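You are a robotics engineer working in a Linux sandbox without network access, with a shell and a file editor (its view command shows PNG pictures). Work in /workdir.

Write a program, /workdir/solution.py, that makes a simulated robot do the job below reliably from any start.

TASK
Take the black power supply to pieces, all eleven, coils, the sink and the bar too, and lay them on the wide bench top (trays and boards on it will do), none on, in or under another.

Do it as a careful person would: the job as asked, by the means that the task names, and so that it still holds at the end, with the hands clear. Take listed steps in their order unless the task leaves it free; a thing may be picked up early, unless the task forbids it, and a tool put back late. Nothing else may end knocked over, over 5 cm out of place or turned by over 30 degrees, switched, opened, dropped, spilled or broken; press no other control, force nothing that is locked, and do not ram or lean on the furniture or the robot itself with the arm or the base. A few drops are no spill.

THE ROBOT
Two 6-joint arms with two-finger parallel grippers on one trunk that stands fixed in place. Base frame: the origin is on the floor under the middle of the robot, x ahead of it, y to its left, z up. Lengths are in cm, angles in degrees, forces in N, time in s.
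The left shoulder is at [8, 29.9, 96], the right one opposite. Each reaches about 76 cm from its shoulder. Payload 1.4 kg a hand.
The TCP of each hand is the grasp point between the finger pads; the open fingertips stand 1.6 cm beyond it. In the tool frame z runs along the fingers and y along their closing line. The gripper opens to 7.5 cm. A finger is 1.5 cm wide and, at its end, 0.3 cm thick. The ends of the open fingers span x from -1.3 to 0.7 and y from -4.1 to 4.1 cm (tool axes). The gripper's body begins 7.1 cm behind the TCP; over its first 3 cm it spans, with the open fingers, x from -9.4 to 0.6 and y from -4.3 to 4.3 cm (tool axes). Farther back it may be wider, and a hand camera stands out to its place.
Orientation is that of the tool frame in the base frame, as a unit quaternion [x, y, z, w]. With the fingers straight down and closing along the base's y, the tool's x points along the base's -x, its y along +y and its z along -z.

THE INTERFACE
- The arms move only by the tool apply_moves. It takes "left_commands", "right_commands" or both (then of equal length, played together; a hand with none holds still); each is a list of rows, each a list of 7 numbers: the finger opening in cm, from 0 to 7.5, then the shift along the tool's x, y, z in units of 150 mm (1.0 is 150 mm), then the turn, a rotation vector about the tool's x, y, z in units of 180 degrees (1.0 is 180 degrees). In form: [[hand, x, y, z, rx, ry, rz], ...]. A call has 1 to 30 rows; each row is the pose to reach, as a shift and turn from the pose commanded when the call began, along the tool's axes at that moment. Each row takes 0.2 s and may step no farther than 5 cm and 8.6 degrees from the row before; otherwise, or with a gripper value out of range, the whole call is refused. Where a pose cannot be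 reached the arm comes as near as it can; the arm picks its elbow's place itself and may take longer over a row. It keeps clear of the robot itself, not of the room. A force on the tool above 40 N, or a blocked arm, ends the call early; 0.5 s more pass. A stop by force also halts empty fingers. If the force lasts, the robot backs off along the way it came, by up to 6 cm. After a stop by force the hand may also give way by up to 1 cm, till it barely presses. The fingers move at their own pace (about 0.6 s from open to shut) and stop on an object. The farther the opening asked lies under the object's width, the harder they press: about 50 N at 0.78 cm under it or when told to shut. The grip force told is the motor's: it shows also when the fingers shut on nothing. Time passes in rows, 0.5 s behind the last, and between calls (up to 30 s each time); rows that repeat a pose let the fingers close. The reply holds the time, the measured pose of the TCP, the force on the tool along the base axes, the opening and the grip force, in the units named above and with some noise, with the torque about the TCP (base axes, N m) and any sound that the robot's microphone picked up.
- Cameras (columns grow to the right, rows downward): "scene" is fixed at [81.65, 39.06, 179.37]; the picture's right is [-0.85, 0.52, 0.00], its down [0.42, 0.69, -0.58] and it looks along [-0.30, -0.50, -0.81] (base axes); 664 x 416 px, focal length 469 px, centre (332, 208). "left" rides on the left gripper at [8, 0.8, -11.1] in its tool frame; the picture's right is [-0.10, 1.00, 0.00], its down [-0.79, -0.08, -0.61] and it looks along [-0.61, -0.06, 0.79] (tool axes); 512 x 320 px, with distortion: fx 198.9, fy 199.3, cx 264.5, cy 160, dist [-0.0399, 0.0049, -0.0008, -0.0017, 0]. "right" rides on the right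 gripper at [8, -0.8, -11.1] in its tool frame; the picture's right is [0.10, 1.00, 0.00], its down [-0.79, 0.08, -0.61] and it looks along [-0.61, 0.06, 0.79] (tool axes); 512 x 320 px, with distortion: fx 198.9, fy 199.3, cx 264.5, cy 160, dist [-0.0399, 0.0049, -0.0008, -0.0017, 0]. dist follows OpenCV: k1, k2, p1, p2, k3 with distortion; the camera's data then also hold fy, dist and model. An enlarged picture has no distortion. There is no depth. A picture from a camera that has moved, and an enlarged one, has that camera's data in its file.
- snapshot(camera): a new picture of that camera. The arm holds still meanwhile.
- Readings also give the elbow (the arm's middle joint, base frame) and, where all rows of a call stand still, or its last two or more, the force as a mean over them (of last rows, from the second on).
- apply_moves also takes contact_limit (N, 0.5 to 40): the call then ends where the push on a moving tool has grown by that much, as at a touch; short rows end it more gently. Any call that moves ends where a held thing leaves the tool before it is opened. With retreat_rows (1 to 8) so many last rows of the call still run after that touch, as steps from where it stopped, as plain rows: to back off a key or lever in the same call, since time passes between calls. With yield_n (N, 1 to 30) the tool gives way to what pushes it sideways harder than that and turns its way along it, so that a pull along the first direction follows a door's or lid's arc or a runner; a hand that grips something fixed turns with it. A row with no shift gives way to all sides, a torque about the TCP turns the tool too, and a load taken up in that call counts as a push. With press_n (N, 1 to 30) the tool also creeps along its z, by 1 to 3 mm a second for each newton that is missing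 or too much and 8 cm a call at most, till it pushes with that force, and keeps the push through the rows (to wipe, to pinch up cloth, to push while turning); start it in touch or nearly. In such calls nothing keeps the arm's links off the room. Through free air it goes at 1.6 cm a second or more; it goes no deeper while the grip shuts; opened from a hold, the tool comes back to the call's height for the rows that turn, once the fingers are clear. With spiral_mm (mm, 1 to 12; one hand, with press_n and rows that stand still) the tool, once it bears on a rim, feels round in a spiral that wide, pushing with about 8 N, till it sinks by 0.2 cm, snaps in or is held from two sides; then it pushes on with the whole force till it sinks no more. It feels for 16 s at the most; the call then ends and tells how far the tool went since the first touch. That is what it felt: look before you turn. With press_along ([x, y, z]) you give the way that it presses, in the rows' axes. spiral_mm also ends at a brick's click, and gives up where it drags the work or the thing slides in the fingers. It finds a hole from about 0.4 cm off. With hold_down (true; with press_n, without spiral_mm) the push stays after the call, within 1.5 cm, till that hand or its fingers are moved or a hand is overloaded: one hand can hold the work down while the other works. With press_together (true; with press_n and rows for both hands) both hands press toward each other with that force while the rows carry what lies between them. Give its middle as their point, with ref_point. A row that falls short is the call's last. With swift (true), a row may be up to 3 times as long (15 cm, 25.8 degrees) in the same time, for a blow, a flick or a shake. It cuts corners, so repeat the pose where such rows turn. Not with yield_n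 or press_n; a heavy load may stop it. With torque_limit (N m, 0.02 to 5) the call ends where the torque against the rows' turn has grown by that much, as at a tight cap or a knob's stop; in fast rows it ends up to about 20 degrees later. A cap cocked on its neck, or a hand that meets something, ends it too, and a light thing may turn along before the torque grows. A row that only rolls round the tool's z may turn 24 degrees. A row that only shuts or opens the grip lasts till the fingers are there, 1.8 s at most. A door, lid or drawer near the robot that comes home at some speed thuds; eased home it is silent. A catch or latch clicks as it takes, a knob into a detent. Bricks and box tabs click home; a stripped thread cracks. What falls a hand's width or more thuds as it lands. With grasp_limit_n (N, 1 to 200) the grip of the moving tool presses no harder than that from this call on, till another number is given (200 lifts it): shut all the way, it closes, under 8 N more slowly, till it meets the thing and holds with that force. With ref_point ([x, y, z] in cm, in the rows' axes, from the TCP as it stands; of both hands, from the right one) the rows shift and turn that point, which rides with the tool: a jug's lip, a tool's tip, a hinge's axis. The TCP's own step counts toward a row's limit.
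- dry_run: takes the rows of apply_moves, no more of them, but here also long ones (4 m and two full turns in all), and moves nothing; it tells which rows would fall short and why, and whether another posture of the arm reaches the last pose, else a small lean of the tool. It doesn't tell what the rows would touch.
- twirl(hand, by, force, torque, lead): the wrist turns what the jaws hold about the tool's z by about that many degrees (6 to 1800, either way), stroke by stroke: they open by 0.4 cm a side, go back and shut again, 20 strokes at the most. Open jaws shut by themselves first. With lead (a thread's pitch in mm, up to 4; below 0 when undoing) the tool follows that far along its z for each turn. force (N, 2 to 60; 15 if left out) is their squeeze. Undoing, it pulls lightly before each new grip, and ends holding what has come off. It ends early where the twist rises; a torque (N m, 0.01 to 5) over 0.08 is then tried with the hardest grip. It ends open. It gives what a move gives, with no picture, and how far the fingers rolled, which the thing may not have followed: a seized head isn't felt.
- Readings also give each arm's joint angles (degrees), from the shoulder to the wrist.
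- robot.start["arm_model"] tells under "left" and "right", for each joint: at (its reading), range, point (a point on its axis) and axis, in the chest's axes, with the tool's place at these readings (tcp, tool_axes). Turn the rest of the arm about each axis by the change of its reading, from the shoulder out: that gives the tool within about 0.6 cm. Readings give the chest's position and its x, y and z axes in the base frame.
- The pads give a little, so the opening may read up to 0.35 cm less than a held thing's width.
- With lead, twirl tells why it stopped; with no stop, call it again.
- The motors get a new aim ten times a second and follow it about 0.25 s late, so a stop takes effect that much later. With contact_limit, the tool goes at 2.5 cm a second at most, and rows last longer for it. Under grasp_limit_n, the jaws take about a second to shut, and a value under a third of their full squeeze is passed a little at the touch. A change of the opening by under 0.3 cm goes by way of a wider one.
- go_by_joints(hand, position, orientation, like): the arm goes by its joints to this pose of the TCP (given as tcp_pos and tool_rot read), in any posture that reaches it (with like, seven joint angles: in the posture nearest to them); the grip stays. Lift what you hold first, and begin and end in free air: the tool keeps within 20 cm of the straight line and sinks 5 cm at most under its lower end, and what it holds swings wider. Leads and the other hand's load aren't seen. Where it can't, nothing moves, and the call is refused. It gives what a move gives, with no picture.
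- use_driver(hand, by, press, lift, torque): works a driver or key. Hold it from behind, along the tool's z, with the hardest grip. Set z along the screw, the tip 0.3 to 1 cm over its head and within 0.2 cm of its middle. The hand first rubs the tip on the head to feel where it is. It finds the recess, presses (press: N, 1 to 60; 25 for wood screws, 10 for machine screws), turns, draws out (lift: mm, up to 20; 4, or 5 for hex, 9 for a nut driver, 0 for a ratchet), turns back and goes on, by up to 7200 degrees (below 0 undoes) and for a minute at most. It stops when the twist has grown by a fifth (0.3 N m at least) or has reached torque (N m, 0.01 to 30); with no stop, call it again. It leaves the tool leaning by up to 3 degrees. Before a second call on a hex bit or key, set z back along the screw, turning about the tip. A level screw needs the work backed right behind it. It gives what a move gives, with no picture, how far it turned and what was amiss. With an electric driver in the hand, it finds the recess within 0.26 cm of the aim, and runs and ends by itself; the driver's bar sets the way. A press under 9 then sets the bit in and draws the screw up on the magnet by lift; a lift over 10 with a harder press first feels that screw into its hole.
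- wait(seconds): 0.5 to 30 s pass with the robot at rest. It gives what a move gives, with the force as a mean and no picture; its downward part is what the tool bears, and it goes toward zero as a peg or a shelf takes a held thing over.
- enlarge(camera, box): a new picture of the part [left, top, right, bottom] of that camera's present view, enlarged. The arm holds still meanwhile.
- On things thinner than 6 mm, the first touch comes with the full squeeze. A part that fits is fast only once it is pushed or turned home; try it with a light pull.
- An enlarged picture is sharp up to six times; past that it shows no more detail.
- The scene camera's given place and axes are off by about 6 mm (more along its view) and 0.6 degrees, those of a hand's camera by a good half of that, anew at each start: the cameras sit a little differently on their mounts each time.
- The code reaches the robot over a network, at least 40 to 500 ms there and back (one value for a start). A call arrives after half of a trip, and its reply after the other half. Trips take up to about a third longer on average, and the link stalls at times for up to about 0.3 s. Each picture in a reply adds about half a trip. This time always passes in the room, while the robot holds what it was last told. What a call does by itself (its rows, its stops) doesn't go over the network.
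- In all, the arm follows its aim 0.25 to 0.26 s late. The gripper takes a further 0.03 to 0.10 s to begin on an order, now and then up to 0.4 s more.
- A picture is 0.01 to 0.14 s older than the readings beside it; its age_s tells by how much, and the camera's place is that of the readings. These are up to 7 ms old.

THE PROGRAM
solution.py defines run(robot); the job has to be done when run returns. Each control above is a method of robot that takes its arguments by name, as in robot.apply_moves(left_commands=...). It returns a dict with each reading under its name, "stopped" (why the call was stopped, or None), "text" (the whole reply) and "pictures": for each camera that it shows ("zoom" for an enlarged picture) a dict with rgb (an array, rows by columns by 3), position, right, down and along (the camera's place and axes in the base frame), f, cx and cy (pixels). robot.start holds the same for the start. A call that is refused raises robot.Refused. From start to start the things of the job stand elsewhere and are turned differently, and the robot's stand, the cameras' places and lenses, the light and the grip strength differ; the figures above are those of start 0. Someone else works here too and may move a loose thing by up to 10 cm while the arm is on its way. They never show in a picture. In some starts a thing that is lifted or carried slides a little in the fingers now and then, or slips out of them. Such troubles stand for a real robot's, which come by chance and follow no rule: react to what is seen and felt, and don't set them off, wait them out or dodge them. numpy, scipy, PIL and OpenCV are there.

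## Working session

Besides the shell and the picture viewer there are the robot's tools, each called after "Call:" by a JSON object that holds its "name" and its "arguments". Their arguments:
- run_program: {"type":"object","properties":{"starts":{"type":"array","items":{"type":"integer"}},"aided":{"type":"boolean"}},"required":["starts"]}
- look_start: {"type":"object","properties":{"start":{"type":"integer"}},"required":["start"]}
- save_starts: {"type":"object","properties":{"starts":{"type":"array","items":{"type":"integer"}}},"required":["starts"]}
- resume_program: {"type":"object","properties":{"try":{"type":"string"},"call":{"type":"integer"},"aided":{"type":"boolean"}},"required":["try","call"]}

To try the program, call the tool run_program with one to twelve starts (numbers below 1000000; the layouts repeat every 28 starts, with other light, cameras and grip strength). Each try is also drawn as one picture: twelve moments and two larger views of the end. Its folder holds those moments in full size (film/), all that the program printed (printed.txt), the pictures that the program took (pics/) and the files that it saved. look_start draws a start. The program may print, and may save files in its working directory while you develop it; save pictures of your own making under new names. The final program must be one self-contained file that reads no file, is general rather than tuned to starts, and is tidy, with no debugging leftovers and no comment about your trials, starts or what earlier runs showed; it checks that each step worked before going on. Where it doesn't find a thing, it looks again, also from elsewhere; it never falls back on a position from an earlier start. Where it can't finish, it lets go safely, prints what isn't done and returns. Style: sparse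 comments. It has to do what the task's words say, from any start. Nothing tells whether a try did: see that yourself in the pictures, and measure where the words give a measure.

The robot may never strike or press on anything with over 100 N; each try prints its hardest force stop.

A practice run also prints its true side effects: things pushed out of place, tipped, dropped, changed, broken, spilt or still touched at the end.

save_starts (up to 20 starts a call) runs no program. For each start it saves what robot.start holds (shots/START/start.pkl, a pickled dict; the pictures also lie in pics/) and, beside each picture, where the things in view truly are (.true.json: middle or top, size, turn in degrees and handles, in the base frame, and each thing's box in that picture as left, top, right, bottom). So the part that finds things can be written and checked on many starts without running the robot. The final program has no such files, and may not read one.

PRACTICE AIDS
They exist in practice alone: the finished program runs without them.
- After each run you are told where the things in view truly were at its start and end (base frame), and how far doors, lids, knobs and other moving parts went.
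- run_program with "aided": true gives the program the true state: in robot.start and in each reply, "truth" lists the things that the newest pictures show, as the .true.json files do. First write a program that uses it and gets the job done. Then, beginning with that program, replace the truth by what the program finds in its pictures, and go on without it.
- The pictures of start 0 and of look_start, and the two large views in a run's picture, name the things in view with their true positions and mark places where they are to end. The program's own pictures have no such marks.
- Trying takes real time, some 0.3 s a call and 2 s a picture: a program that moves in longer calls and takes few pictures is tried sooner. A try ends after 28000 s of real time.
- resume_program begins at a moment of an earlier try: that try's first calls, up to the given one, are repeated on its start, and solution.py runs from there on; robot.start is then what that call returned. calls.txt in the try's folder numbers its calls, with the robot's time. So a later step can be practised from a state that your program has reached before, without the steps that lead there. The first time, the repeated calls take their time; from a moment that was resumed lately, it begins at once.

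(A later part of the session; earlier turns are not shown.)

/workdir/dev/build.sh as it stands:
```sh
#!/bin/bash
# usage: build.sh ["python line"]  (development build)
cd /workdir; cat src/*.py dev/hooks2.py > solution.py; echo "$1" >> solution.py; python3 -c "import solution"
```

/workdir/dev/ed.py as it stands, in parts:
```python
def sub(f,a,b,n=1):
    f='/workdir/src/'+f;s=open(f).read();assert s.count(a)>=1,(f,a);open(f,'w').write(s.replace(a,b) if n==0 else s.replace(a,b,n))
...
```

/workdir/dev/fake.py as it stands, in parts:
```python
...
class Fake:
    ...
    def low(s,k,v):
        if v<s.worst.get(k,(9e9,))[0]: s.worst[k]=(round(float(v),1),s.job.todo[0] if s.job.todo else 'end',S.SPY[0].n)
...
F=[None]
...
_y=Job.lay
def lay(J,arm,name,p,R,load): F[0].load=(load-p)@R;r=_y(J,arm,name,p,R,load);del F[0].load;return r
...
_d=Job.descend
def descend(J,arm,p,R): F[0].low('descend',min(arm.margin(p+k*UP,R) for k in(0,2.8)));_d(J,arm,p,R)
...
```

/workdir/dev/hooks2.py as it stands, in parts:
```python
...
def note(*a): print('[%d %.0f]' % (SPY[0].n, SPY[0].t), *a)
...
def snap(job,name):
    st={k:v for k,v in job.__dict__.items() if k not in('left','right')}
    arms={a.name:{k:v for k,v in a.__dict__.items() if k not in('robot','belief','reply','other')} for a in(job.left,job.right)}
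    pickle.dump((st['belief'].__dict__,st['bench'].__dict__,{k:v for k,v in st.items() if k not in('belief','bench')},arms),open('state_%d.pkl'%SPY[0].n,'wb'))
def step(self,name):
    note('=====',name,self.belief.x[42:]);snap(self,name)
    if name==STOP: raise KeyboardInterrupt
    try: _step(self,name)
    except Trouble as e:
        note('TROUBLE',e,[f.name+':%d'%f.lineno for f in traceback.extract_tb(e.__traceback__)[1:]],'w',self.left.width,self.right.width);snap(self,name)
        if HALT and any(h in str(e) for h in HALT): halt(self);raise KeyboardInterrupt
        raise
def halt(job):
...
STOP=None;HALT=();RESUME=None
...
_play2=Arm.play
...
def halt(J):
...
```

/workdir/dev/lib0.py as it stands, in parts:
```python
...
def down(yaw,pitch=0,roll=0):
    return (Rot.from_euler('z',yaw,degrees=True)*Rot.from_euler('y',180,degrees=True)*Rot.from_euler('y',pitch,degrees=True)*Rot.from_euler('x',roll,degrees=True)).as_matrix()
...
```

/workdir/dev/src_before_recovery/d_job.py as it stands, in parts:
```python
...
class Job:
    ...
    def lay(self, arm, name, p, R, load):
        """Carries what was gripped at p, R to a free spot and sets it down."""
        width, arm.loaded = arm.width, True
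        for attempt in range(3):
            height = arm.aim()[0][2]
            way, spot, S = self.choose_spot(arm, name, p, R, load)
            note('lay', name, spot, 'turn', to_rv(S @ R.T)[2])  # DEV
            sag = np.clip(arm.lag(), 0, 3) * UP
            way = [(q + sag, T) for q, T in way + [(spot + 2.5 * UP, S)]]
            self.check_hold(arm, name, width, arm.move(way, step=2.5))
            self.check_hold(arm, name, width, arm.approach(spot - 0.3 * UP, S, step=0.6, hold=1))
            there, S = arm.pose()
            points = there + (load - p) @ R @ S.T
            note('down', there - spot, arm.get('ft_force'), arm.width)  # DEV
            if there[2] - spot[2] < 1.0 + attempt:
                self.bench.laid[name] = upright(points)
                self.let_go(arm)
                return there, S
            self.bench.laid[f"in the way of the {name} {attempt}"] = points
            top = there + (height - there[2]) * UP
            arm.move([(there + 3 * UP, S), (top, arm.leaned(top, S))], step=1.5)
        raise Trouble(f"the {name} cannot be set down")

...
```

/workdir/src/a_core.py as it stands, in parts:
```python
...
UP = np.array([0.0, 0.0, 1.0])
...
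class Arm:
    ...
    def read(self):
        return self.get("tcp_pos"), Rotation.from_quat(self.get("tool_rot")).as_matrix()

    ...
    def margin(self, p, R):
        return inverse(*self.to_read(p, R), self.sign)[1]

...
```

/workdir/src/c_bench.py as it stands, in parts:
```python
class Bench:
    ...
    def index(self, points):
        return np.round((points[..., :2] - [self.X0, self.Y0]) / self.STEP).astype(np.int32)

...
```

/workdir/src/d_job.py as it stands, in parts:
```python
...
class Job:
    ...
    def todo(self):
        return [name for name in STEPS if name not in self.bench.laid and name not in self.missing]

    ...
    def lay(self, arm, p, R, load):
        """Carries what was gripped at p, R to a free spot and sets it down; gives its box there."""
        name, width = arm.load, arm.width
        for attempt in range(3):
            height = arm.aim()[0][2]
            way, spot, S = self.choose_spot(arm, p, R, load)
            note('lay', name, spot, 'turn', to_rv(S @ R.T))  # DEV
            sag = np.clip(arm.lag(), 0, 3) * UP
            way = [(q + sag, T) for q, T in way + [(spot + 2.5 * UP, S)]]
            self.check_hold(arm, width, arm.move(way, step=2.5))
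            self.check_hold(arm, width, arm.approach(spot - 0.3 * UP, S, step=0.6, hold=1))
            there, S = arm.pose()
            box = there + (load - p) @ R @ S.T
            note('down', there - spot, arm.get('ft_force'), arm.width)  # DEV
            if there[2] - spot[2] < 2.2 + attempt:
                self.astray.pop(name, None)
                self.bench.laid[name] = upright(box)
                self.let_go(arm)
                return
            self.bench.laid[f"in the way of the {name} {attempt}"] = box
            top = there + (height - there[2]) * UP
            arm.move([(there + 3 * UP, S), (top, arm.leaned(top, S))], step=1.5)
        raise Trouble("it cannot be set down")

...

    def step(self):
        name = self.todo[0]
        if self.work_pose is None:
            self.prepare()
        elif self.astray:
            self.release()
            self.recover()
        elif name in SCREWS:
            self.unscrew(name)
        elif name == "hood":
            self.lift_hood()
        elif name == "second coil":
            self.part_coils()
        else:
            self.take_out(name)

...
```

```bash
cd /workdir && cat dev/hooks2.py dev/fake.py dev/fake_extra.py dev/search_test.py dev/ed.py dev/tr.sh dev/seg.sh dev/drops.py
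```

```text
# ---- development hooks ----
import pickle, traceback
np.set_printoptions(precision=2, suppress=True, linewidth=220)
LOG = []; SPY = [None]
def note(*a): print('[%d %.0f]' % (SPY[0].n, SPY[0].t), *a)
def keep(a, pic, tag, **kw):
    LOG.append(dict(side=a.name, tag=tag, pic=pic, x=a.belief.x.copy(), P=a.belief.P.copy(), tip=a.tip_seen.copy(), cam=a.camera_pose(pic), n=SPY[0].n, truth=SPY[0].last, **kw))
class Spy:
    def __init__(self, robot):
        self.r=robot;self.start=robot.start;self.Refused=robot.Refused;self.n=0;self.t=0;self.last=robot.start.get('truth')
    def __getattr__(self, k):
        f=getattr(self.r,k)
        def g(**kw):
            self.n+=1
            r=f(**kw);self.t=r.get('time',self.t);self.last=r.get('truth')
            if k not in('enlarge','snapshot'):
                for l in r['text'].split('\n'):
                    if l and not l.startswith(('left_', 'right_', 'time', 'chest', 'left joints', 'right joints','stops so far')): note('>>', l[:200])
            return r
        return g
_run=run;_step=Job.step;_back=Job.back_off
def snap(job,name):
    st={k:v for k,v in job.__dict__.items() if k not in('left','right')}
    arms={a.name:{k:v for k,v in a.__dict__.items() if k not in('robot','belief','reply','other')} for a in(job.left,job.right)}
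    pickle.dump((st['belief'].__dict__,st['bench'].__dict__,{k:v for k,v in st.items() if k not in('belief','bench')},arms),open('state_%d.pkl'%SPY[0].n,'wb'))
def step(self,name):
    note('=====',name,self.belief.x[42:]);snap(self,name)
    if name==STOP: raise KeyboardInterrupt
    try: _step(self,name)
    except Trouble as e:
        note('TROUBLE',e,[f.name+':%d'%f.lineno for f in traceback.extract_tb(e.__traceback__)[1:]],'w',self.left.width,self.right.width);snap(self,name)
        if HALT and any(h in str(e) for h in HALT): halt(self);raise KeyboardInterrupt
        raise
def halt(job):
    try:
        a=job.left if job.todo[0]!='hood' else job.right;here=a.pose()[0]*[1,1,0]+77*UP
        a.grip(a.width+1.5)
        for t in [job.world(3*UP)]+([here] if norm((here-job.world(3*UP))[:2])>8 else []):
            for sw in(-35,0,35):
                a.travel(*a.viewpoint(t,29,sw),7.5);keep(a,a.photo(t+corners((-11,11,-11,11,-2,5)),5).pic,'stray',todo=list(job.todo))
        snap(job,'')
    except Exception as e: print('halt',e)
Job.step=step
STOP=None;HALT=();RESUME=None
_init=Job.__init__
def init(self,robot):
    if RESUME: robot.start=robot.wait(seconds=.5)
    _init(self,robot)
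    if RESUME:
        b,be,st,arms=pickle.load(open(RESUME,'rb'))
        self.belief.__dict__.update(b);self.bench.__dict__.update(be);self.__dict__.update(st)
        for a in(self.left,self.right): a.__dict__.update(arms[a.name])
Job.__init__=init
def run(robot):
    SPY[0]=robot=Spy(robot)
    try: _run(robot)
    except KeyboardInterrupt: pass
    except Exception: traceback.print_exc(file=__import__('sys').stdout)
    finally: pickle.dump(LOG, open('log.pkl', 'wb'))
    note('end');print(' '*2100)
WATCH=None
_play=Arm.play
def play(self,ps,Rs,opening=None,**o):
    if not(WATCH and self.opening==0 and opening is None and self.width>.1): return _play(self,ps,Rs,opening,**o)
    for i in range(0,len(ps),5):
        s=_play(self,ps[i:i+5],Rs[i:i+5],None,**o);r=self.reply;T=self.robot.snapshot(camera=self.name).get('truth');T=T.get('things',[]) if isinstance(T,dict) else T
        p,R=self.pose()
        note('w',self.width,p,[(np.array(t['centre'])-p,t['yaw'],t['tilt']) for t in T if WATCH in t['name']])
        if s: return s
Arm.play=play
DROPS={};DR={};JOB=[None]
_play2=Arm.play
def play2(self,ps,Rs,opening=None,**o):
    J=JOB[0];name=J.todo[0] if J.todo else None
    if not(name in DR and self.opening==0 and opening is None and self.width>.1 and (self.loaded or name in J.loose) and self is not(J.right if J.holding else None)): return _play2(self,ps,Rs,opening,**o)
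    L=np.cumsum(norm(np.diff(np.vstack([self.cmd[0],ps]),axis=0)))
    if L[-1]<DR[name]: DR[name]-=L[-1];return _play2(self,ps,Rs,opening,**o)
    k=int(np.argmax(L>=DR.pop(name)))+1
    _play2(self,ps[:k],Rs[:k],None,**o);note('DROP',name,self.pose()[0]);self.grip(self.width+1.3,3);self.grip(0)
    return 'the held thing left the tool'
Arm.play=play2
_init2=Job.__init__
def init2(self,robot):
    T=robot.start.get('truth');T=T.get('things',[]) if isinstance(T,dict) else T or []
    _init2(self,robot);JOB[0]=self
    for t in T:
        if t['name']=='black supply hood': DR.update(DROPS.get(tuple(t['centre'][:2]),{}))
    DR.update(DROPS.get('all',{}))
Job.__init__=init2
VIEWS=((-65,33),(0,10),(50,28))
def views(J,a,tag,t=None):
    t=J.world(3*UP) if t is None else t
    for sw,ti in (VIEWS if a is J.left else ((35,30),)):
        a.travel(*a.viewpoint(t,28,sw,ti),7.5);keep(a,a.photo(t+corners((-10,10,-10,10,-3,5)),5).pic,tag,todo=list(J.todo))
_hover=Job.hover;BEFORE=False
def hover(J,arm,grip,opening):
    if BEFORE and J.todo[0] in DR and J.todo[0] in GRIPS and J.holding: views(J,arm,'before')
    return _hover(J,arm,grip,opening)
Job.hover=hover
def halt(J):
    try:
        a=J.left if J.todo[0]!='hood' else J.right;here=a.pose()[0]*[1,1,0]+78*UP
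        a.grip(a.width+1.5);a.loaded=False
        if a is J.right: views(J,a,'stray');J.park(a)
        views(J,J.left,'stray')
        if norm((here-J.world(3*UP))[:2])>9 and a is J.left: views(J,a,'stray2',here)
        if a is J.left: J.park(J.left);J.release();views(J,J.right,'stray');J.park(J.right)
        snap(J,'')
    except Exception as e: traceback.print_exc(file=__import__('sys').stdout)
import sys,time;sys.path.insert(0,'/workdir');sys.path.insert(0,'/workdir/dev')
import solution as S,numpy as np,cv2,pickle,io,contextlib
from solution import *
from lay import things
from mont import mont
from scipy.spatial.distance import cdist
CL=[(7.5,12.5,24,46,0,1.7),(13,28,4,20,0,8.5),(6.5,22,-13,-5,0,1.5),(8,13,-35,-20,0,4),(7,20,-60,-38,0,2.6),(8,30,50,67,0,2),(22,40,-60,20,0,10),(6,10,-2,2,0,.01)]
def bd(points,boxes):
    b=np.reshape(boxes,(-1,3,2));d=np.abs(points[...,None,:]-b.mean(2))-np.ptp(b,axis=2)/2
    return (norm(np.maximum(d,0))+np.minimum(d.max(-1),0)).min()
class Fake:
    class Refused(Exception): pass
    def __init__(s,n):
        T=things(n);st=pickle.load(open(f'/workdir/shots/{n}/start.pkl','rb'))
        s.b=np.array({3:[50,-12],10:[50,-7]}.get(n) or T['wide bench top'][0]['top'][:2]);h=T['black supply hood'][0];s.sup=np.r_[h['centre'][:2],h['yaw']]
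        s.P={a:[np.array(st[a+'_tcp_pos']),Rotation.from_quat(st[a+'_tool_rot']).as_matrix(),7.5] for a in('left','right')}
        s.t=0;s.obj={'left':0,'right':0};s.start=s.reply();s.worst={};s.job=None
    def reply(s):
        r=dict(time=s.t,text='',stopped=None)
        for a,(p,R,w) in s.P.items(): r.update({a+'_tcp_pos':p,a+'_tool_rot':Rotation.from_matrix(R).as_quat(),a+'_grip_width':w,a+'_ft_force':[0,0,0]})
        return r
    def low(s,k,v):
        if v<s.worst.get(k,(9e9,))[0]: s.worst[k]=(round(float(v),1),s.job.todo[0] if s.job.todo else 'end',S.SPY[0].n)
    def apply_moves(s,swift=False,contact_limit=None,**kw):
        (k,rows),=kw.items();a=k[:-9];p0,R0,_=s.P[a];p,R=p0,R0;m=3 if swift else 1;sg=1 if a=='left' else -1;J=s.job
        assert len(rows)<=30
        o='left' if a=='right' else 'right';op=s.P[o][0]+hand_points(s.P[o][2])@s.P[o][1].T
        for r in rows:
            q=p0+R0@r[1:4]*15;Q=R0@from_rv(np.array(r[4:])*180)
            assert norm(q-p)<=5*m and norm(to_rv(R.T@Q))<=8.6*m,(norm(q-p),norm(to_rv(R.T@Q)))
            s.t+=max(.2,norm(q-p)/2.5 if contact_limit else 0);p,R=q,Q
            s.low('margin',inverse(p,R,sg)[1]);pts=p+hand_points(max(r[0],s.obj[a]))@R.T
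            s.low('hands',cdist(pts,op).min())
            loc=(pts-np.r_[s.sup[:2],76])@rz(s.sup[2])
            if r[0]>0: s.low('supply',bd(loc,[SHELL] if J.closed and not s.obj[a] else CHASSIS[1:]) if not(J.todo and J.todo[0]=='hood' and len(J.bench.laid)>2) else 9)
            if s.obj[a] and getattr(J,a).loaded and hasattr(s,'load'):
                L=p+s.load@R.T;L=L[0]+lattice((0,1,7),(0,1,7),(0,1,2))@[L[2]-L[0],L[4]-L[0],L[1]-L[0]]
                if L[:,2].min()>77: s.low('load',min(clearance(L+0*UP,[c for c in J.known()[1:]+[corners(b)+np.r_[s.b,76] for b in CL]+[J.world(corners(SHELL))]])+0,9))
            s.low('clutter',bd(pts-np.r_[s.b,76],CL))
            for n,c in J.bench.laid.items():
                if J.todo and n!=J.todo[0] and not(J.todo[0]=='second coil' and 'coil' in n):
                    ax=np.array([c[2]-c[0],c[4]-c[0],c[1]-c[0]]);L=norm(ax);s.low('laid',bd((pts-c[0])@(ax/L[:,None]).T,[(0,L[0],0,L[1],0,L[2])]))
        if rows[0][0]>0: s.obj[a]=0
        s.P[a]=[p,R,max(rows[0][0],s.obj[a])];s.t+=.8
        return s.reply()
    def enlarge(s,camera,box):
        A=getattr(s.job,camera);p,R,_=s.P[camera];ax=A.cam_axes@R.T;s.t+=.4
        pic=dict(position=p+R@A.cam_at,right=ax[0],down=ax[1],along=ax[2],f=199,cx=264.5,cy=160,rgb=np.full((320,512,3),120,np.uint8));c=Camera(pic)
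        yy,xx=np.mgrid[:320,:512];h=c.hit(np.dstack([xx,yy]),76)-np.r_[s.b,76]
        pic['rgb'][(abs(h[...,0]-10)<32.5)&(abs(h[...,1])<70)&(c.ray(np.dstack([xx,yy]))[...,2]<0)]=220
        for pts in [corners(b)+np.r_[s.b,76] for b in CL]+[corners(SHELL)@rz(s.sup[2]).T+np.r_[s.sup[:2],76]]+list(s.job.bench.laid.values()):
            if ((pts-c.c)@c.R[2]).min()>2: cv2.fillConvexPoly(pic['rgb'],cv2.convexHull(c.project(pts).astype(np.int32)),(50,50,50))
        return dict(pictures=dict(zoom=pic))
F=[None]
def sight(J,arm,reach=4,turn=8): J.belief.x[42:]=F[0].sup;F[0].t+=.7;return True
Job.sight=sight;S.measure_tips=lambda a,p:a.tip_seen;S.snap=lambda *a:0;S.keep=lambda *a,**k:0
_c=Job.close_on
def close_on(J,arm,width,slack=.45): F[0].obj[arm.name]=width;_c(J,arm,width,slack)
Job.close_on=close_on
_l=Job.let_go
def let_go(J,arm): F[0].sup=J.belief.x[42:].copy();_l(J,arm)
Job.let_go=let_go
_y=Job.lay
def lay(J,arm,name,p,R,load): F[0].load=(load-p)@R;r=_y(J,arm,name,p,R,load);del F[0].load;return r
Job.lay=lay
_i=Job.__init__
def init(J,r): _i(J,r);F[0].job=J
Job.__init__=init
_d=Job.descend
def descend(J,arm,p,R): F[0].low('descend',min(arm.margin(p+k*UP,R) for k in(0,2.8)));_d(J,arm,p,R)
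Job.descend=descend
S.braced=lambda p,R,s,f:(p,R)
if hasattr(Job,'locate'): exec(open('/workdir/dev/fake_extra.py').read())
ims=[];import os;os.chdir('/tmp')
for n in map(int,sys.argv[1:]):
    F[0]=f=Fake(n);t0=time.time();o=io.StringIO()
    with contextlib.redirect_stdout(o): S.run(f)
    open(f'/tmp/fake{n}.txt','w').write(o.getvalue());pickle.dump((f.job.bench,f.job.belief,f.job.work_pose,f.job.todo),open(f"/tmp/fake{n}.pkl","wb"))
    J=f.job;print(n,f.b,'t %d cpu %d'%(f.t,time.time()-t0),J.todo,f.worst,[l[:150] for l in o.getvalue().split('\n') if 'TROUBLE' in l or 'Error' in l][:2])
    B=J.bench;im=np.dstack([B.bare*150+B.seen*60]*3).astype(np.uint8);im=cv2.resize(im,None,fx=2,fy=2,interpolation=0)
    for c in J.known(): cv2.fillConvexPoly(im,cv2.convexHull(((c[:,:2]-[B.X0,B.Y0])*4).astype(np.int32)),(0,0,255))
    ims.append(np.ascontiguousarray(im.transpose(1,0,2)[::-1,::-1][40:300]))
mont(ims,2,'/workdir/viz/a.png',sys.argv[1:],1)

Job.locate=lambda J,arm,box,*a,**k:(.6,box)
import sys,pickle,time,glob,re
sys.path[:0]=['/workdir','/workdir/dev']
from solution import *
from mont import mont
def things_of(s):
    T=s['truth'];return T.get('things',[]) if isinstance(T,dict) else T or []
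def case(r,tag='stray'):
    d=pickle.load(open(f'/workdir/runs/{r}/log.pkl','rb'))
    e=[x for x in d if x['tag'] in tag.split(',') and x['side']=='left']
    todo=e[0]['todo'];name=todo[0];x=e[0]['x'];Rs,ts=rz(x[44]),np.r_[x[42:44],76]
    st=sorted(glob.glob(f'/workdir/runs/{r}/state_*.pkl'),key=lambda f:int(re.findall(r'(\d+)\.pkl',f)[0]))[-1]
    bench=Bench();bench.__dict__.update(pickle.load(open(st,'rb'))[1])
    W=lambda b:b@Rs.T+ts
    rest=[n for n in todo[1:] if n!='second coil' or 'coils' in todo[1:]]
    known=[W(corners(b)) for b in CHASSIS]+[W(b+BODIES[n].seat) for n in rest for b in BODIES[n].parts]+list(bench.laid.values())
    if r.startswith('021') and name!='hood': known.append(W(corners((8,24,-4,9,0,13))))
    cams=[Camera(s['pic'],*s['cam']) for s in e]
    key={'coils':'coil','board':'circuit','hood':'black supply hood'}.get(name,name);tru={}
    for s in e:
        for t in things_of(s):
            if key in t['name']: tru[tuple(t['centre'])]=t
    ch=[t['centre'] for s in d[::-1] for t in things_of(s) if 'chassis' in t['name']][0]
    off=np.r_[ts[:2]-ch[:2],0]
    return name,cams,known,bench,ts,[(np.array(k)+off,t['yaw'],t['tilt']) for k,t in tru.items()]
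def draw(im,cam,box,col):
    u=cam.project(box)
    for a in range(8):
        for b in (1,2,4):
            if not a&b: cv2.line(im,tuple((u[a]*8).astype(int)),tuple((u[a|b]*8).astype(int)),col,1,cv2.LINE_AA,3)
if __name__=='__main__':
    ims=[]
    for a in sys.argv[1:]:
        r,_,tag=a.partition(':');name,cams,known,bench,ts,tru=case(r,tag or 'stray');body=BODIES[name]
        centre=ts if not tag and r.startswith('021') else tru[0][0]+[3,-2,0]
        if r.startswith(('019','020')): cams=cams[3:]
        found=[]
        for _ in range(2 if name=='coils' else 1):
            t0=time.time();s,R,t=search(cams,body,known+found,bench,centre,15) if name!='hood' else search_hood(cams,centre)
            found+=[b@R.T+t for b in body.parts]
            print(a,name,'score %.2f'%s,t,'tilt %.0f'%np.degrees(np.arccos(R[2,2])),'%.1fs'%(time.time()-t0),'| truth',tru)
        s,R,t=search(cams,body,known+[b for b in found]+[body.hull*1.2@R.T+t],bench,centre,15);print('      second best %.2f'%s,t)
        for k,c in enumerate(cams[:3]):
            im=c.pic['rgb'][...,::-1].copy()
            for b in found: draw(im,c,b,(0,255,0))
            ims.append(im)
        ims.append(cv2.cvtColor(cv2.resize(((View(cams[1],body,known,bench).odds[-1]+2)*63).astype(np.uint8),None,fx=2,fy=2),cv2.COLOR_GRAY2BGR))
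    mont(ims,4,'/workdir/viz/a.png',None,0.6)
def sub(f,a,b,n=1):
    f='/workdir/src/'+f;s=open(f).read();assert s.count(a)>=1,(f,a);open(f,'w').write(s.replace(a,b) if n==0 else s.replace(a,b,n))
def between(f,a,b,new):
    f='/workdir/src/'+f;s=open(f).read();i=s.index(a);j=s.index(b,i) if b else len(s);open(f,'w').write(s[:i]+new+s[j:])
A,B,C,D='a_core.py','b_vision.py','c_bench.py','d_job.py'
#!/bin/bash
# troubles and notable messages of a run
for d in runs/$1_*; do echo "-- ${d#runs/} $(grep -E '^Done|^Not done' $d/printed.txt | cut -c1-50)"; grep -E "TROUBLE|>>|Error" $d/printed.txt | grep -vE "heard: pop(, pop)?$" | sed -E "s/\['step:[0-9]+', //; s/; the commanded pose.*//; s/'//g; s/, approached as far as the arm can: row [0-9]+//; s/ \(1 is at the shoulder\)//; s/TROUBLE/!/; s/the force on the tool changed by as much as was asked/contact/" | cut -c1-${2:-130} | head -${3:-14}; done
#!/bin/bash
# seg.sh RUN from to : printed lines between two call numbers
awk -v a=$2 -v b=$3 '/^\[[0-9]+ /{n=substr($1,2)+0} n>=a&&n<=b' runs/$1/printed.txt | sed -E 's/([0-9]\.[0-9]{2})[0-9]+/\1/g' | cut -c1-${4:-170}
import sys;sys.path.insert(0,'/workdir/dev')
from lay import things
print('DROPS='+repr({tuple(things(s)['black supply hood'][0]['centre'][:2]):d for s,d in eval(sys.argv[1]).items()}))
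```

```bash
cd /workdir && cat src/b_vision.py; cat dev/truth.py dev/downs.py dev/show.py dev/ov.py dev/lay.py dev/mont.py; ls runs | tail -20; du -sh runs; df -h . | tail -1
```

```text
def brightness(pic):
    return cv2.GaussianBlur(np.sqrt(pic["rgb"].astype(np.float32).mean(2) / 255), (0, 0), 0.6)


def outline(x0, x1, y0, y1, z, sign=0):
    c = np.array([(x0, y0, z), (x1, y0, z), (x1, y1, z), (x0, y1, z)], float)
    return [(c[i], c[(i + 1) % 4], sign) for i in range(4)]


def dots(edges, step=0.25):
    """Points along edges, with their direction and the sign of the step in brightness."""
    points, along, signs = [], [], []
    for a, b, sign in edges:
        a, b = np.array(a, float), np.array(b, float)
        n = max(2, int(norm(b - a) / step))
        points += list(a + (np.arange(n)[:, None] + 0.5) / n * (b - a))
        along += [(b - a) / norm(b - a)] * n
        signs += [sign] * n
    return np.array(points), np.array(along), np.array(signs)


def seek_edges(cam, image, model, reach, least=0.035):
    points, along, signs = model
    u = cam.project(points)
    d = cam.project(points + 0.05 * along) - u
    d /= norm(d)[:, None] + 1e-9
    n = np.c_[-d[:, 1], d[:, 0]]
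    s = np.arange(-reach - 1, reach + 1.01, 0.5)
    line = u[:, None] + s[:, None] * n[:, None]
    profile = sum(map_coordinates(image, np.moveaxis(line + k * d[:, None], 2, 0)[::-1], order=1, mode="nearest")
                  for k in (-1, 0, 1)) / 3
    slope, s = profile[:, 2:] - profile[:, :-2], s[1:-1]
    slope = np.where(signs[:, None] == 0, np.abs(slope), slope * signs[:, None])
    j = np.clip(np.argmax(slope * np.exp(-0.3 * (s / reach) ** 2), 1), 1, len(s) - 2)
    a, b, c = (slope[np.arange(len(j)), j + k] for k in (-1, 0, 1))
    off = s[j] + 0.5 * np.clip(0.5 * (a - c) / np.minimum(a - 2 * b + c, -1e-6), -1, 1)
    return u + off[:, None] * n, n, (b > least) & cam.inside(u, 2)


def fit_edges(cam, image, model, spread, reaches=(12, 6, 3, 2, 2), least=0.035):
    """Moves the camera till the model's edges meet the picture's; gives the fit's information too."""
    points, start, prior = model[0], cam, np.linalg.inv(spread)
    for reach in reaches:
        found, n, ok = seek_edges(cam, image, model, reach, least)
        scale = max(0.4, reach / 4)
        for _ in range(5):
            v = (points - cam.c) @ cam.R.T
            miss = ((cam.project(points) - found) * n).sum(1)
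            a = np.c_[n, -(n * v[:, :2]).sum(1) / v[:, 2]] * cam.f / v[:, 2:] @ cam.R
            J = np.c_[-a, np.radians(np.cross(a, points - cam.c))]
            w = ok / (1 + (miss / scale) ** 2) ** 2 / (2 * scale) ** 2
            info = J.T @ (J * w[:, None])
            e = np.r_[cam.c - start.c, to_rv(cam.R.T @ start.R)]
            d = -np.linalg.solve(info + prior, J.T @ (w * miss) + prior @ e)
            cam = Camera(cam.pic, cam.R @ from_rv(d[3:]).T, cam.c + d[:3])
    miss = ((cam.project(points) - found) * n).sum(1)
    return cam, ok & (np.abs(miss) < 0.9), info


# The supply's own frame: origin under its middle, the fan's wall toward -y.
HOOD_TOP = 8.4
RATING = (-6.7, -2.08, -5.5, -1.28)
SCRAP = (2.16, 6.22, 3.29, 4.74)
LABELS = outline(*RATING, HOOD_TOP, -1) + outline(*SCRAP, HOOD_TOP, -1)
LABEL_EDGES, HOOD_EDGES = dots(LABELS), dots(LABELS + outline(-7.5, 7.5, -7, 7, HOOD_TOP, 1))
HOOD = (-7.5, 7.5, -7, 7, 0.3, 10.6)
SHELL = (-7.5, 7.5, -7, 7, 0, HOOD_TOP)
SCREWS = {"near screw": (5.0, -6.2), "far screw": (-5.0, 6.2)}
CHASSIS = [(-7.25, 7.25, -7, 7, 0, 0.2), (-7.25, 7.25, 6.8, 7, 0, 8.25), (1.1, 7.25, -7, -6.8, 0, 8.25),
           (-7.25, 1.1, -7, -6.8, 0, 1), (4.2, 5.8, -6.8, -5.6, 8.05, 8.25), (-5.8, -4.2, 5.6, 6.8, 8.05, 8.25)]
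PIECES = {
    "fan": [(-6.9, 0.9, -6.65, -4.35, 0.2, 8.15)],
    "bar": [(2.35, 6.25, -4.7, -2.5, 5.1, 6.5)],
    "sink": [(3.6, 4.8, -0.6, 4.6, 1, 5.8)],
    "coils": [(1.85, 4.25, -5.4, -1.8, 1.4, 5.1), (4.35, 6.75, -5.4, -1.8, 1.4, 5.1)],
    "core": [(2.35, 6.25, -4.7, -2.5, 0.2, 1.4), (2.4, 3.6, -4.7, -2.5, 1.4, 5.1), (5, 6.2, -4.7, -2.5, 1.4, 5.1)],
    "board": [(-6.8, 6.8, -1.4, 5.4, 0.84, 1), (-1.7, 1.7, 1.4, 2.6, 1, 4.1), (-1.3, 1.3, 0.4, 3.6, 1.4, 3.7)],
}
CAPS = [(-5.1, 0.6), (-5.1, 3.4)]


def bounds(boxes):
    b = np.reshape(boxes, (-1, 3, 2))
    return np.c_[b[..., 0].min(0), b[..., 1].max(0)].ravel()


def silhouette(box, c):
    b, edges = np.reshape(box, (3, 2)), []
    facing = np.c_[c < b[:, 0], c > b[:, 1]]
    for k, s, t in np.ndindex(3, 2, 2):
        i, j = (k + 1) % 3, (k + 2) % 3
        if facing[i, s] != facing[j, t]:
            e = np.zeros((2, 3))
            e[:, k], e[:, i], e[:, j] = b[k], b[i, s], b[j, t]
            edges.append((e[0], e[1], 0))
    return edges


def hidden(points, c, boxes):
    b = np.reshape(boxes, (-1, 1, 3, 2)) + [0.03, -0.03]
    t = (b - points[:, :, None]) / (c - points + 1e-9)[:, :, None]
    return (np.maximum(t.min(-1).max(-1), 0) < t.max(-1).min(-1)).any(0)


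def ring(x, y, z, r):
    a = np.linspace(0, 2 * np.pi, 15)
    p = np.c_[x + r * np.cos(a), y + r * np.sin(a), np.full(15, z)]
    return [(p[i], p[i + 1], 0) for i in range(14)]


class Shape:
    """Boxes whose outlines show, further lines on them, and boxes that only hide."""

    def __init__(self, boxes, lines=(), screens=()):
        self.boxes, self.lines, self.screens = list(boxes), list(lines), list(screens)

    def edges(self, c, step=0.25):
        model = dots(sum((silhouette(b, c) for b in self.boxes), self.lines), step)
        shown = ~hidden(model[0], c, self.boxes + self.screens)
        return tuple(v[shown] for v in model)


def open_supply(names):
    shape = Shape(CHASSIS + [b for n in names for b in PIECES[n]])
    if "board" in names:
        shape.lines = [e for x, y in CAPS for e in ring(x, y, 4.4, 0.75)]
        shape.screens = [(x - 0.9, x + 0.9, y - 0.9, y + 0.9, 1, 4.35) for x, y in CAPS]
    return shape


def edge_maps(pic, spread):
    """Strength of the picture's edges in eight directions, spread by so many pixels."""
    rgb = cv2.GaussianBlur(np.sqrt(pic["rgb"].astype(np.float32) / 255), (0, 0), 1.0)
    gx, gy = cv2.Sobel(rgb, -1, 1, 0) / 8, cv2.Sobel(rgb, -1, 0, 1) / 8
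    channel = np.argmax(gx ** 2 + gy ** 2, 2)[..., None]
    gx, gy = (np.take_along_axis(g, channel, 2)[..., 0] for g in (gx, gy))
    strength, angle = np.clip((np.hypot(gx, gy) - 0.008) / 0.02, 0, 1), np.arctan2(gy, gx)
    n, maps = 2 * int(max(spread, 1)) + 1, []
    for a in np.arange(8) * np.pi / 8:
        e = (strength * np.clip(np.cos(2 * (angle - a)) * 4 - 3, 0, 1)).astype(np.float32)
        maps.append(cv2.blur(cv2.dilate(cv2.blur(e, (3, 3)), np.ones((n, n))), (n, n)))
    return np.array(maps) - 0.5 * np.mean(maps, 0)


def match_shape(cam, shape, reach, turns, step):
    """Slides and turns the shape on its level till it fits best; gives the camera in its frame."""
    maps = edge_maps(cam.pic, step * cam.f / norm(cam.c - 4 * UP) / 2)
    span = (-reach, reach, 2 * int(reach / step) + 1)
    shifts, best = lattice(span, span, (0, 0, 1)), (-1, cam)
    for turn in turns:
        c = cam.into(rz(turn), np.zeros(3))
        points, along, _ = shape.edges(c.c, 0.8)
        d = c.project(points + 0.05 * along) - c.project(points)
        direction = np.round(np.arctan2(d[:, 1], d[:, 0]) / np.pi * 8 + 4).astype(int) % 8
        v = ((points - c.c) @ c.R.T).astype(np.float32) + (shifts @ c.R.T).astype(np.float32)[:, None]
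        u = c.f * v[..., :2] / np.maximum(v[..., 2:], 0.5) + c.centre
        seen = c.inside(u)
        u = np.where(seen[..., None], u + 0.5, 0).astype(np.int32)
        scores = np.where(seen, maps[direction, u[..., 1], u[..., 0]], 0.1).mean(1)
        if scores.max() > best[0]:
            best = scores.max(), c.into(np.eye(3), shifts[scores.argmax()])
    return best


def match_hood(cam, image, reach, turns, step=0.15):
    n, m = int(6.8 / step), int(reach / step)
    x, y = np.meshgrid(*[np.arange(-n, n + 1) * step] * 2)
    pattern = np.zeros(x.shape, np.float32)
    for x0, x1, y0, y1 in (RATING, SCRAP):
        pattern[(x > x0) & (x < x1) & (y > y0) & (y < y1)] = 1
    best = (-1, cam)
    for turn in turns:
        turned = cam.into(rz(turn), np.zeros(3))
        flat, seen = turned.flatten(image, HOOD_TOP, *[-(n + m) * step] * 2, *[2 * (n + m) + 1] * 2, step)
        flat[~seen] = 0.4
        _, score, _, at = cv2.minMaxLoc(cv2.matchTemplate(flat, pattern, cv2.TM_CCOEFF_NORMED))
        if score > best[0]:
            best = score, turned.into(np.eye(3), np.r_[(np.array(at) - m) * step, 0])
    return best


def fit_hood(cam, image, spread):
    cam = fit_edges(cam, image, LABEL_EDGES, spread, (12, 8, 5, 3))[0]
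    return fit_edges(cam, image, HOOD_EDGES, spread, (6, 3, 2, 2))


def find_tip(cam, image, guess):
    """Pixel of a dark fingertip against the bare bench, or None."""
    x0, y0 = (cam.project(guess) - [30, 26]).astype(int)
    part = cv2.resize(image[y0:y0 + 70, x0:x0 + 60], None, fx=4, fy=4, interpolation=cv2.INTER_CUBIC)
    dark, light = np.percentile(part, [5, 70])
    _, labels = cv2.connectedComponents((part < (dark + light) / 2).astype(np.uint8))
    if light - dark < 0.15 or not labels[-1].any():
        return None
    finger = labels == np.bincount(labels[-1][labels[-1] > 0]).argmax()
    widths = finger.sum(1)
    top = np.argmax(widths >= 12)
    if not 8 < top < 200 or widths[top + 20] > 70 or widths[top + 60] > 130:
        return None
    return np.array([x0 + (np.nonzero(finger[top + 6:top + 14])[1].mean() + 0.5) / 4, y0 + top / 4]) - 0.5


def measure_tips(arm, pic):
    """The point midway between the open fingertips, in the camera's axes."""
    cam, image = Camera(pic, arm.cam_axes, arm.cam_at), brightness(pic)
    half = np.array([0, arm.width / 2 + 0.17, 0])
    tips = [find_tip(cam, image, FINGER_TIP + s * half) for s in (-1, 1)]
    if tips[0] is None or tips[1] is None:
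        return None
    a, b = cam.ray(tips)
    reach, left_over = np.linalg.lstsq(np.c_[-a, b], 2 * half, rcond=None)[:2]
    middle = (reach[0] * a + reach[1] * b) / 2
    if left_over[0] > 0.25 ** 2 or norm(middle + cam.c - FINGER_TIP) > 1.5:
        return None
    return arm.cam_axes @ middle
import sys,pickle,numpy as np
# truth.py RUN name-part from to
d=pickle.load(open(f'/workdir/runs/{sys.argv[1]}/log.pkl','rb'));last=None
for i,e in enumerate(d):
    if int(sys.argv[3])<=e['n']<=int(sys.argv[4]):
        T=e['truth'];T=T.get('things',[]) if isinstance(T,dict) else T or []
        l=[(t['name'].split()[-1],t['centre'],t.get('yaw'),t.get('tilt')) for t in T if any(k in t['name'] for k in sys.argv[2].split(','))]
        if l and l!=last: print(i,e['n'],e['tag'],l);last=l
import glob,re,sys
for f in sorted(sum((glob.glob(f'/workdir/runs/{r}_*/printed.txt') for r in sys.argv[1:]),[])):
    o=[];n=None
    for l in open(f):
        m=re.search(r'\] lay (.*?) \[',l)
        if m: n=m.group(1)
        m=re.search(r'\] down \[(.*?)\]',l)
        if m:
            z=float(m.group(1).split()[2]);o.append(f'{n}:{z:.1f}' if abs(z)>.35 else '.')
    print(f.split('/')[-2],' '.join(o))
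import sys;sys.path.insert(0,'/workdir/dev')
from mont import *
import pickle
# show.py run cols scale tags|slice
d=pickle.load(open(f'/workdir/runs/{sys.argv[1]}/log.pkl','rb'))
d=list(enumerate(d));cols=int(sys.argv[2]);sc=float(sys.argv[3])
for a in sys.argv[4:]:
    if ':' in a: d=eval(f'd[{a}]')
    elif a[0].isdigit(): d=[e for e in d if e[0] in eval(f'[{a}]')]
    else: d=[e for e in d if e[1]['tag'].startswith(tuple(a.split(',')))]
mont([e['pic']['rgb'][...,::-1].copy() for i,e in d],cols,'/workdir/viz/a.png',[f"{i} {e['tag']}" for i,e in d],sc)
import sys;sys.path.insert(0,'/workdir');sys.path.insert(0,'/workdir/dev')
from solution import *;from mont import mont;import pickle
# ov.py cols scale RUN:n,n ... : fitted model over the sight pictures (by call number)
ims=[];lab=[]
for a in sys.argv[3:]:
    r,ns=a.split(':');d=pickle.load(open(f'/workdir/runs/{r}/log.pkl','rb'))
    for n in map(int,ns.split(',')):
        e=[e for e in d if e['n']==n][0];cam=Camera(e['pic'],*e['seen'])
        m=HOOD_EDGES if 'hood' in e['todo'] else open_supply([k for k in PIECES if k in e['todo']]).edges(cam.c)
        im=cv2.resize(e['pic']['rgb'][...,::-1],None,fx=1.5,fy=1.5,interpolation=cv2.INTER_CUBIC)
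        for u in cam.project(m[0]): cv2.circle(im,tuple(np.round((u+.5)*1.5-.5).astype(int)),1,(0,0,255),-1)
        ims.append(im);lab.append(f'{r} {n}')
mont(ims,int(sys.argv[1]),'/workdir/viz/a.png',lab,float(sys.argv[2]))
import json,numpy as np
def things(s):
    out={}
    for c in('scene','left','right'):
        for t in json.load(open(f'/workdir/shots/{s}/pics/000_{c}.true.json'))['things']:
            l=out.setdefault(t['name'],[])
            if not any(u.get('centre',u.get('top'))==t.get('centre',t.get('top')) for u in l): l.append(t)
    return out
if __name__=='__main__':
  import pickle
  for s in range(40):
    T=things(s);b=T.get('wide bench top',[{'top':[0,0,0],'yaw':0}])[0];h=T.get('black supply hood',[{'centre':[0,0,0],'yaw':0}])[0]
    st=pickle.load(open(f'/workdir/shots/{s}/start.pkl','rb'))
    print(s,b['top'],b['yaw'],h['centre'][:2],h['yaw'],'rel %.1f %.1f'%(h['centre'][0]-b['top'][0],h['centre'][1]-b['top'][1]),'cam',np.round(st['pictures']['scene']['position']),st['left_tcp_pos'],st['right_tcp_pos'],st['chest position'])
import sys,cv2,numpy as np
def mont(ims,cols,out,labels=None,scale=1):
    ims=[cv2.imread(i) if isinstance(i,str) else i for i in ims]
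    if scale!=1: ims=[cv2.resize(i,None,fx=scale,fy=scale,interpolation=cv2.INTER_CUBIC if scale>1 else cv2.INTER_AREA) for i in ims]
    h=max(i.shape[0] for i in ims);w=max(i.shape[1] for i in ims)
    rows=(len(ims)+cols-1)//cols
    M=np.zeros((rows*h,cols*w,3),np.uint8)
    for k,i in enumerate(ims):
        y,x=k//cols*h,k%cols*w
        M[y:y+i.shape[0],x:x+i.shape[1]]=i
        if labels: cv2.putText(M,str(labels[k]),(x+4,y+16),0,0.55,(0,255,255),2)
    cv2.imwrite(out,M)
if __name__=='__main__':
    out=sys.argv[1];cols=int(sys.argv[2]);sc=float(sys.argv[3]);fs=sys.argv[4:]
    mont(fs,cols,out,[f.split('/')[-1] for f in fs],sc)
019_start22
019_start25
019_start26
019_start4
019_start5
019_start8
019_start9
020_start21
021_start1
021_start11
021_start12
021_start14
021_start15
021_start17
021_start18
021_start2
021_start20
021_start22
021_start26
021_start6
2.7G	runs
/dev/vda        252G  4.2G   77G   6% /
```

```bash
cd /workdir && python3 - <<'E'
s=open('dev/hooks2.py').read()
s=s.replace("""def step(self,name):
    note('=====',name,self.belief.x[42:]);snap(self,name)
    if name==STOP: raise KeyboardInterrupt
    try: _step(self,name)""","""def step(self):
    name='prepare' if self.work_pose is None else 'recover' if self.astray else self.todo[0]
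    note('=====',name,self.belief.x[42:],list(self.astray) or '');snap(self,name)
    if name==STOP: raise KeyboardInterrupt
    try: _step(self)""")
s=s.replace("if HALT and any(h in str(e) for h in HALT): halt(self);raise KeyboardInterrupt","if HALT and any(h in str(e) for h in HALT): raise KeyboardInterrupt")
i=s.index("def halt(job):");j=s.index("Job.step=step")
s=s[:i]+s[j:]
s=s[:s.index("VIEWS=((-65")]
s=s.replace("""    J=JOB[0];name=J.todo[0] if J.todo else None
    if not(name in DR and self.opening==0 and opening is None and self.width>.1 and (self.loaded or name in J.loose) and self is not(J.right if J.holding else None)): return _play2(self,ps,Rs,opening,**o)""",
"""    name=self.load
    if not(name in DR and self.opening==0 and opening is None and self.width>.1): return _play2(self,ps,Rs,opening,**o)""")
open('dev/hooks2.py','w').write(s)
s=open('dev/fake.py').read()
s=s.replace("getattr(J,a).loaded","getattr(J,a).load")
s=s.replace("def lay(J,arm,name,p,R,load): F[0].load=(load-p)@R;r=_y(J,arm,name,p,R,load);del F[0].load;return r","def lay(J,arm,p,R,load): F[0].load=(load-p)@R;r=_y(J,arm,p,R,load);del F[0].load;return r")
s=s.replace("def descend(J,arm,p,R): F[0].low('descend',min(arm.margin(p+k*UP,R) for k in(0,2.8)));_d(J,arm,p,R)","def descend(J,arm,p,R,up=UP): F[0].low('descend',min(arm.margin(p+k*UP,R) for k in(0,3)));_d(J,arm,p,R,up)")
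open('dev/fake.py','w').write(s)
open('dev/fake_extra.py','a').write("Job.register=lambda J,arm,name,box,solids,reach:(1,np.zeros(3))\n")
import sys;sys.path.insert(0,'dev')
from ed import *
sub(D,"sets it down; gives its box there.","sets it down.")
E
dev/build.sh && (python3 dev/fake.py 22 18 1 4 & python3 dev/fake.py 0 9 12 26 ; wait)
```

```text
0 [55. -7.] t 493 cpu 42 [] {'margin': (3.7, 'bar', 137), 'hands': (2.4, 'coils', 172), 'supply': (0.2, 'far screw', 28), 'clutter': (7.7, 'bar', 136), 'descend': (23.4, 'far screw', 16), 'load': (1.4, 'board', 230), 'laid': (-1.7, 'fan', 113)} []
9 [60. -2.] t 507 cpu 57 [] {'margin': (3.9, 'sink', 168), 'hands': (2.4, 'coils', 179), 'supply': (0.2, 'far screw', 27), 'clutter': (6.0, 'coils', 171), 'descend': (20.6, 'sink', 163), 'load': (1.4, 'board', 237), 'laid': (-1.8, 'fan', 119)} []
12 [55. -2.] t 498 cpu 43 [] {'margin': (2.6, 'core', 201), 'hands': (2.4, 'coils', 172), 'supply': (0.2, 'far screw', 28), 'clutter': (4.9, 'board', 203), 'descend': (23.0, 'far screw', 16), 'load': (1.4, 'board', 230), 'laid': (-1.7, 'fan', 113)} []
26 [45. -7.] t 491 cpu 45 [] {'margin': (-0.2, 'far screw', 48), 'hands': (2.4, 'coils', 166), 'supply': (0.3, 'near screw', 60), 'clutter': (1.2, 'fan', 118), 'descend': (18.4, 'far screw', 24), 'load': (1.4, 'board', 224), 'laid': (-1.7, 'fan', 107)} []
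22 [ 65. -12.] t 469 cpu 113 [] {'margin': (1.5, 'far screw', 52), 'hands': (2.4, 'coils', 170), 'supply': (0.2, 'far screw', 23), 'clutter': (6.7, 'core', 186), 'descend': (8.0, 'second coil', 179), 'load': (1.4, 'board', 228), 'laid': (-1.7, 'fan', 111)} []
18 [65.  3.] t 496 cpu 47 [] {'margin': (1.9, 'far screw', 60), 'hands': (2.4, 'coils', 178), 'supply': (0.2, 'far screw', 31), 'clutter': (7.4, 'core', 194), 'descend': (16.8, 'sink', 162), 'load': (1.4, 'board', 236), 'laid': (-1.7, 'fan', 119)} []
1 [45. -7.] t 494 cpu 45 [] {'margin': (-0.2, 'far screw', 48), 'hands': (2.4, 'coils', 166), 'supply': (0.3, 'near screw', 60), 'clutter': (1.2, 'fan', 118), 'descend': (18.4, 'far screw', 24), 'load': (1.3, 'second coil', 180), 'laid': (-1.7, 'fan', 107)} []
4 [ 45. -12.] t 486 cpu 51 [] {'margin': (-0.2, 'far screw', 48), 'hands': (2.4, 'coils', 166), 'supply': (0.3, 'near screw', 60), 'clutter': (2.1, 'fan', 118), 'descend': (18.4, 'far screw', 24), 'load': (1.4, 'board', 224), 'laid': (-1.7, 'fan', 107)} []
```

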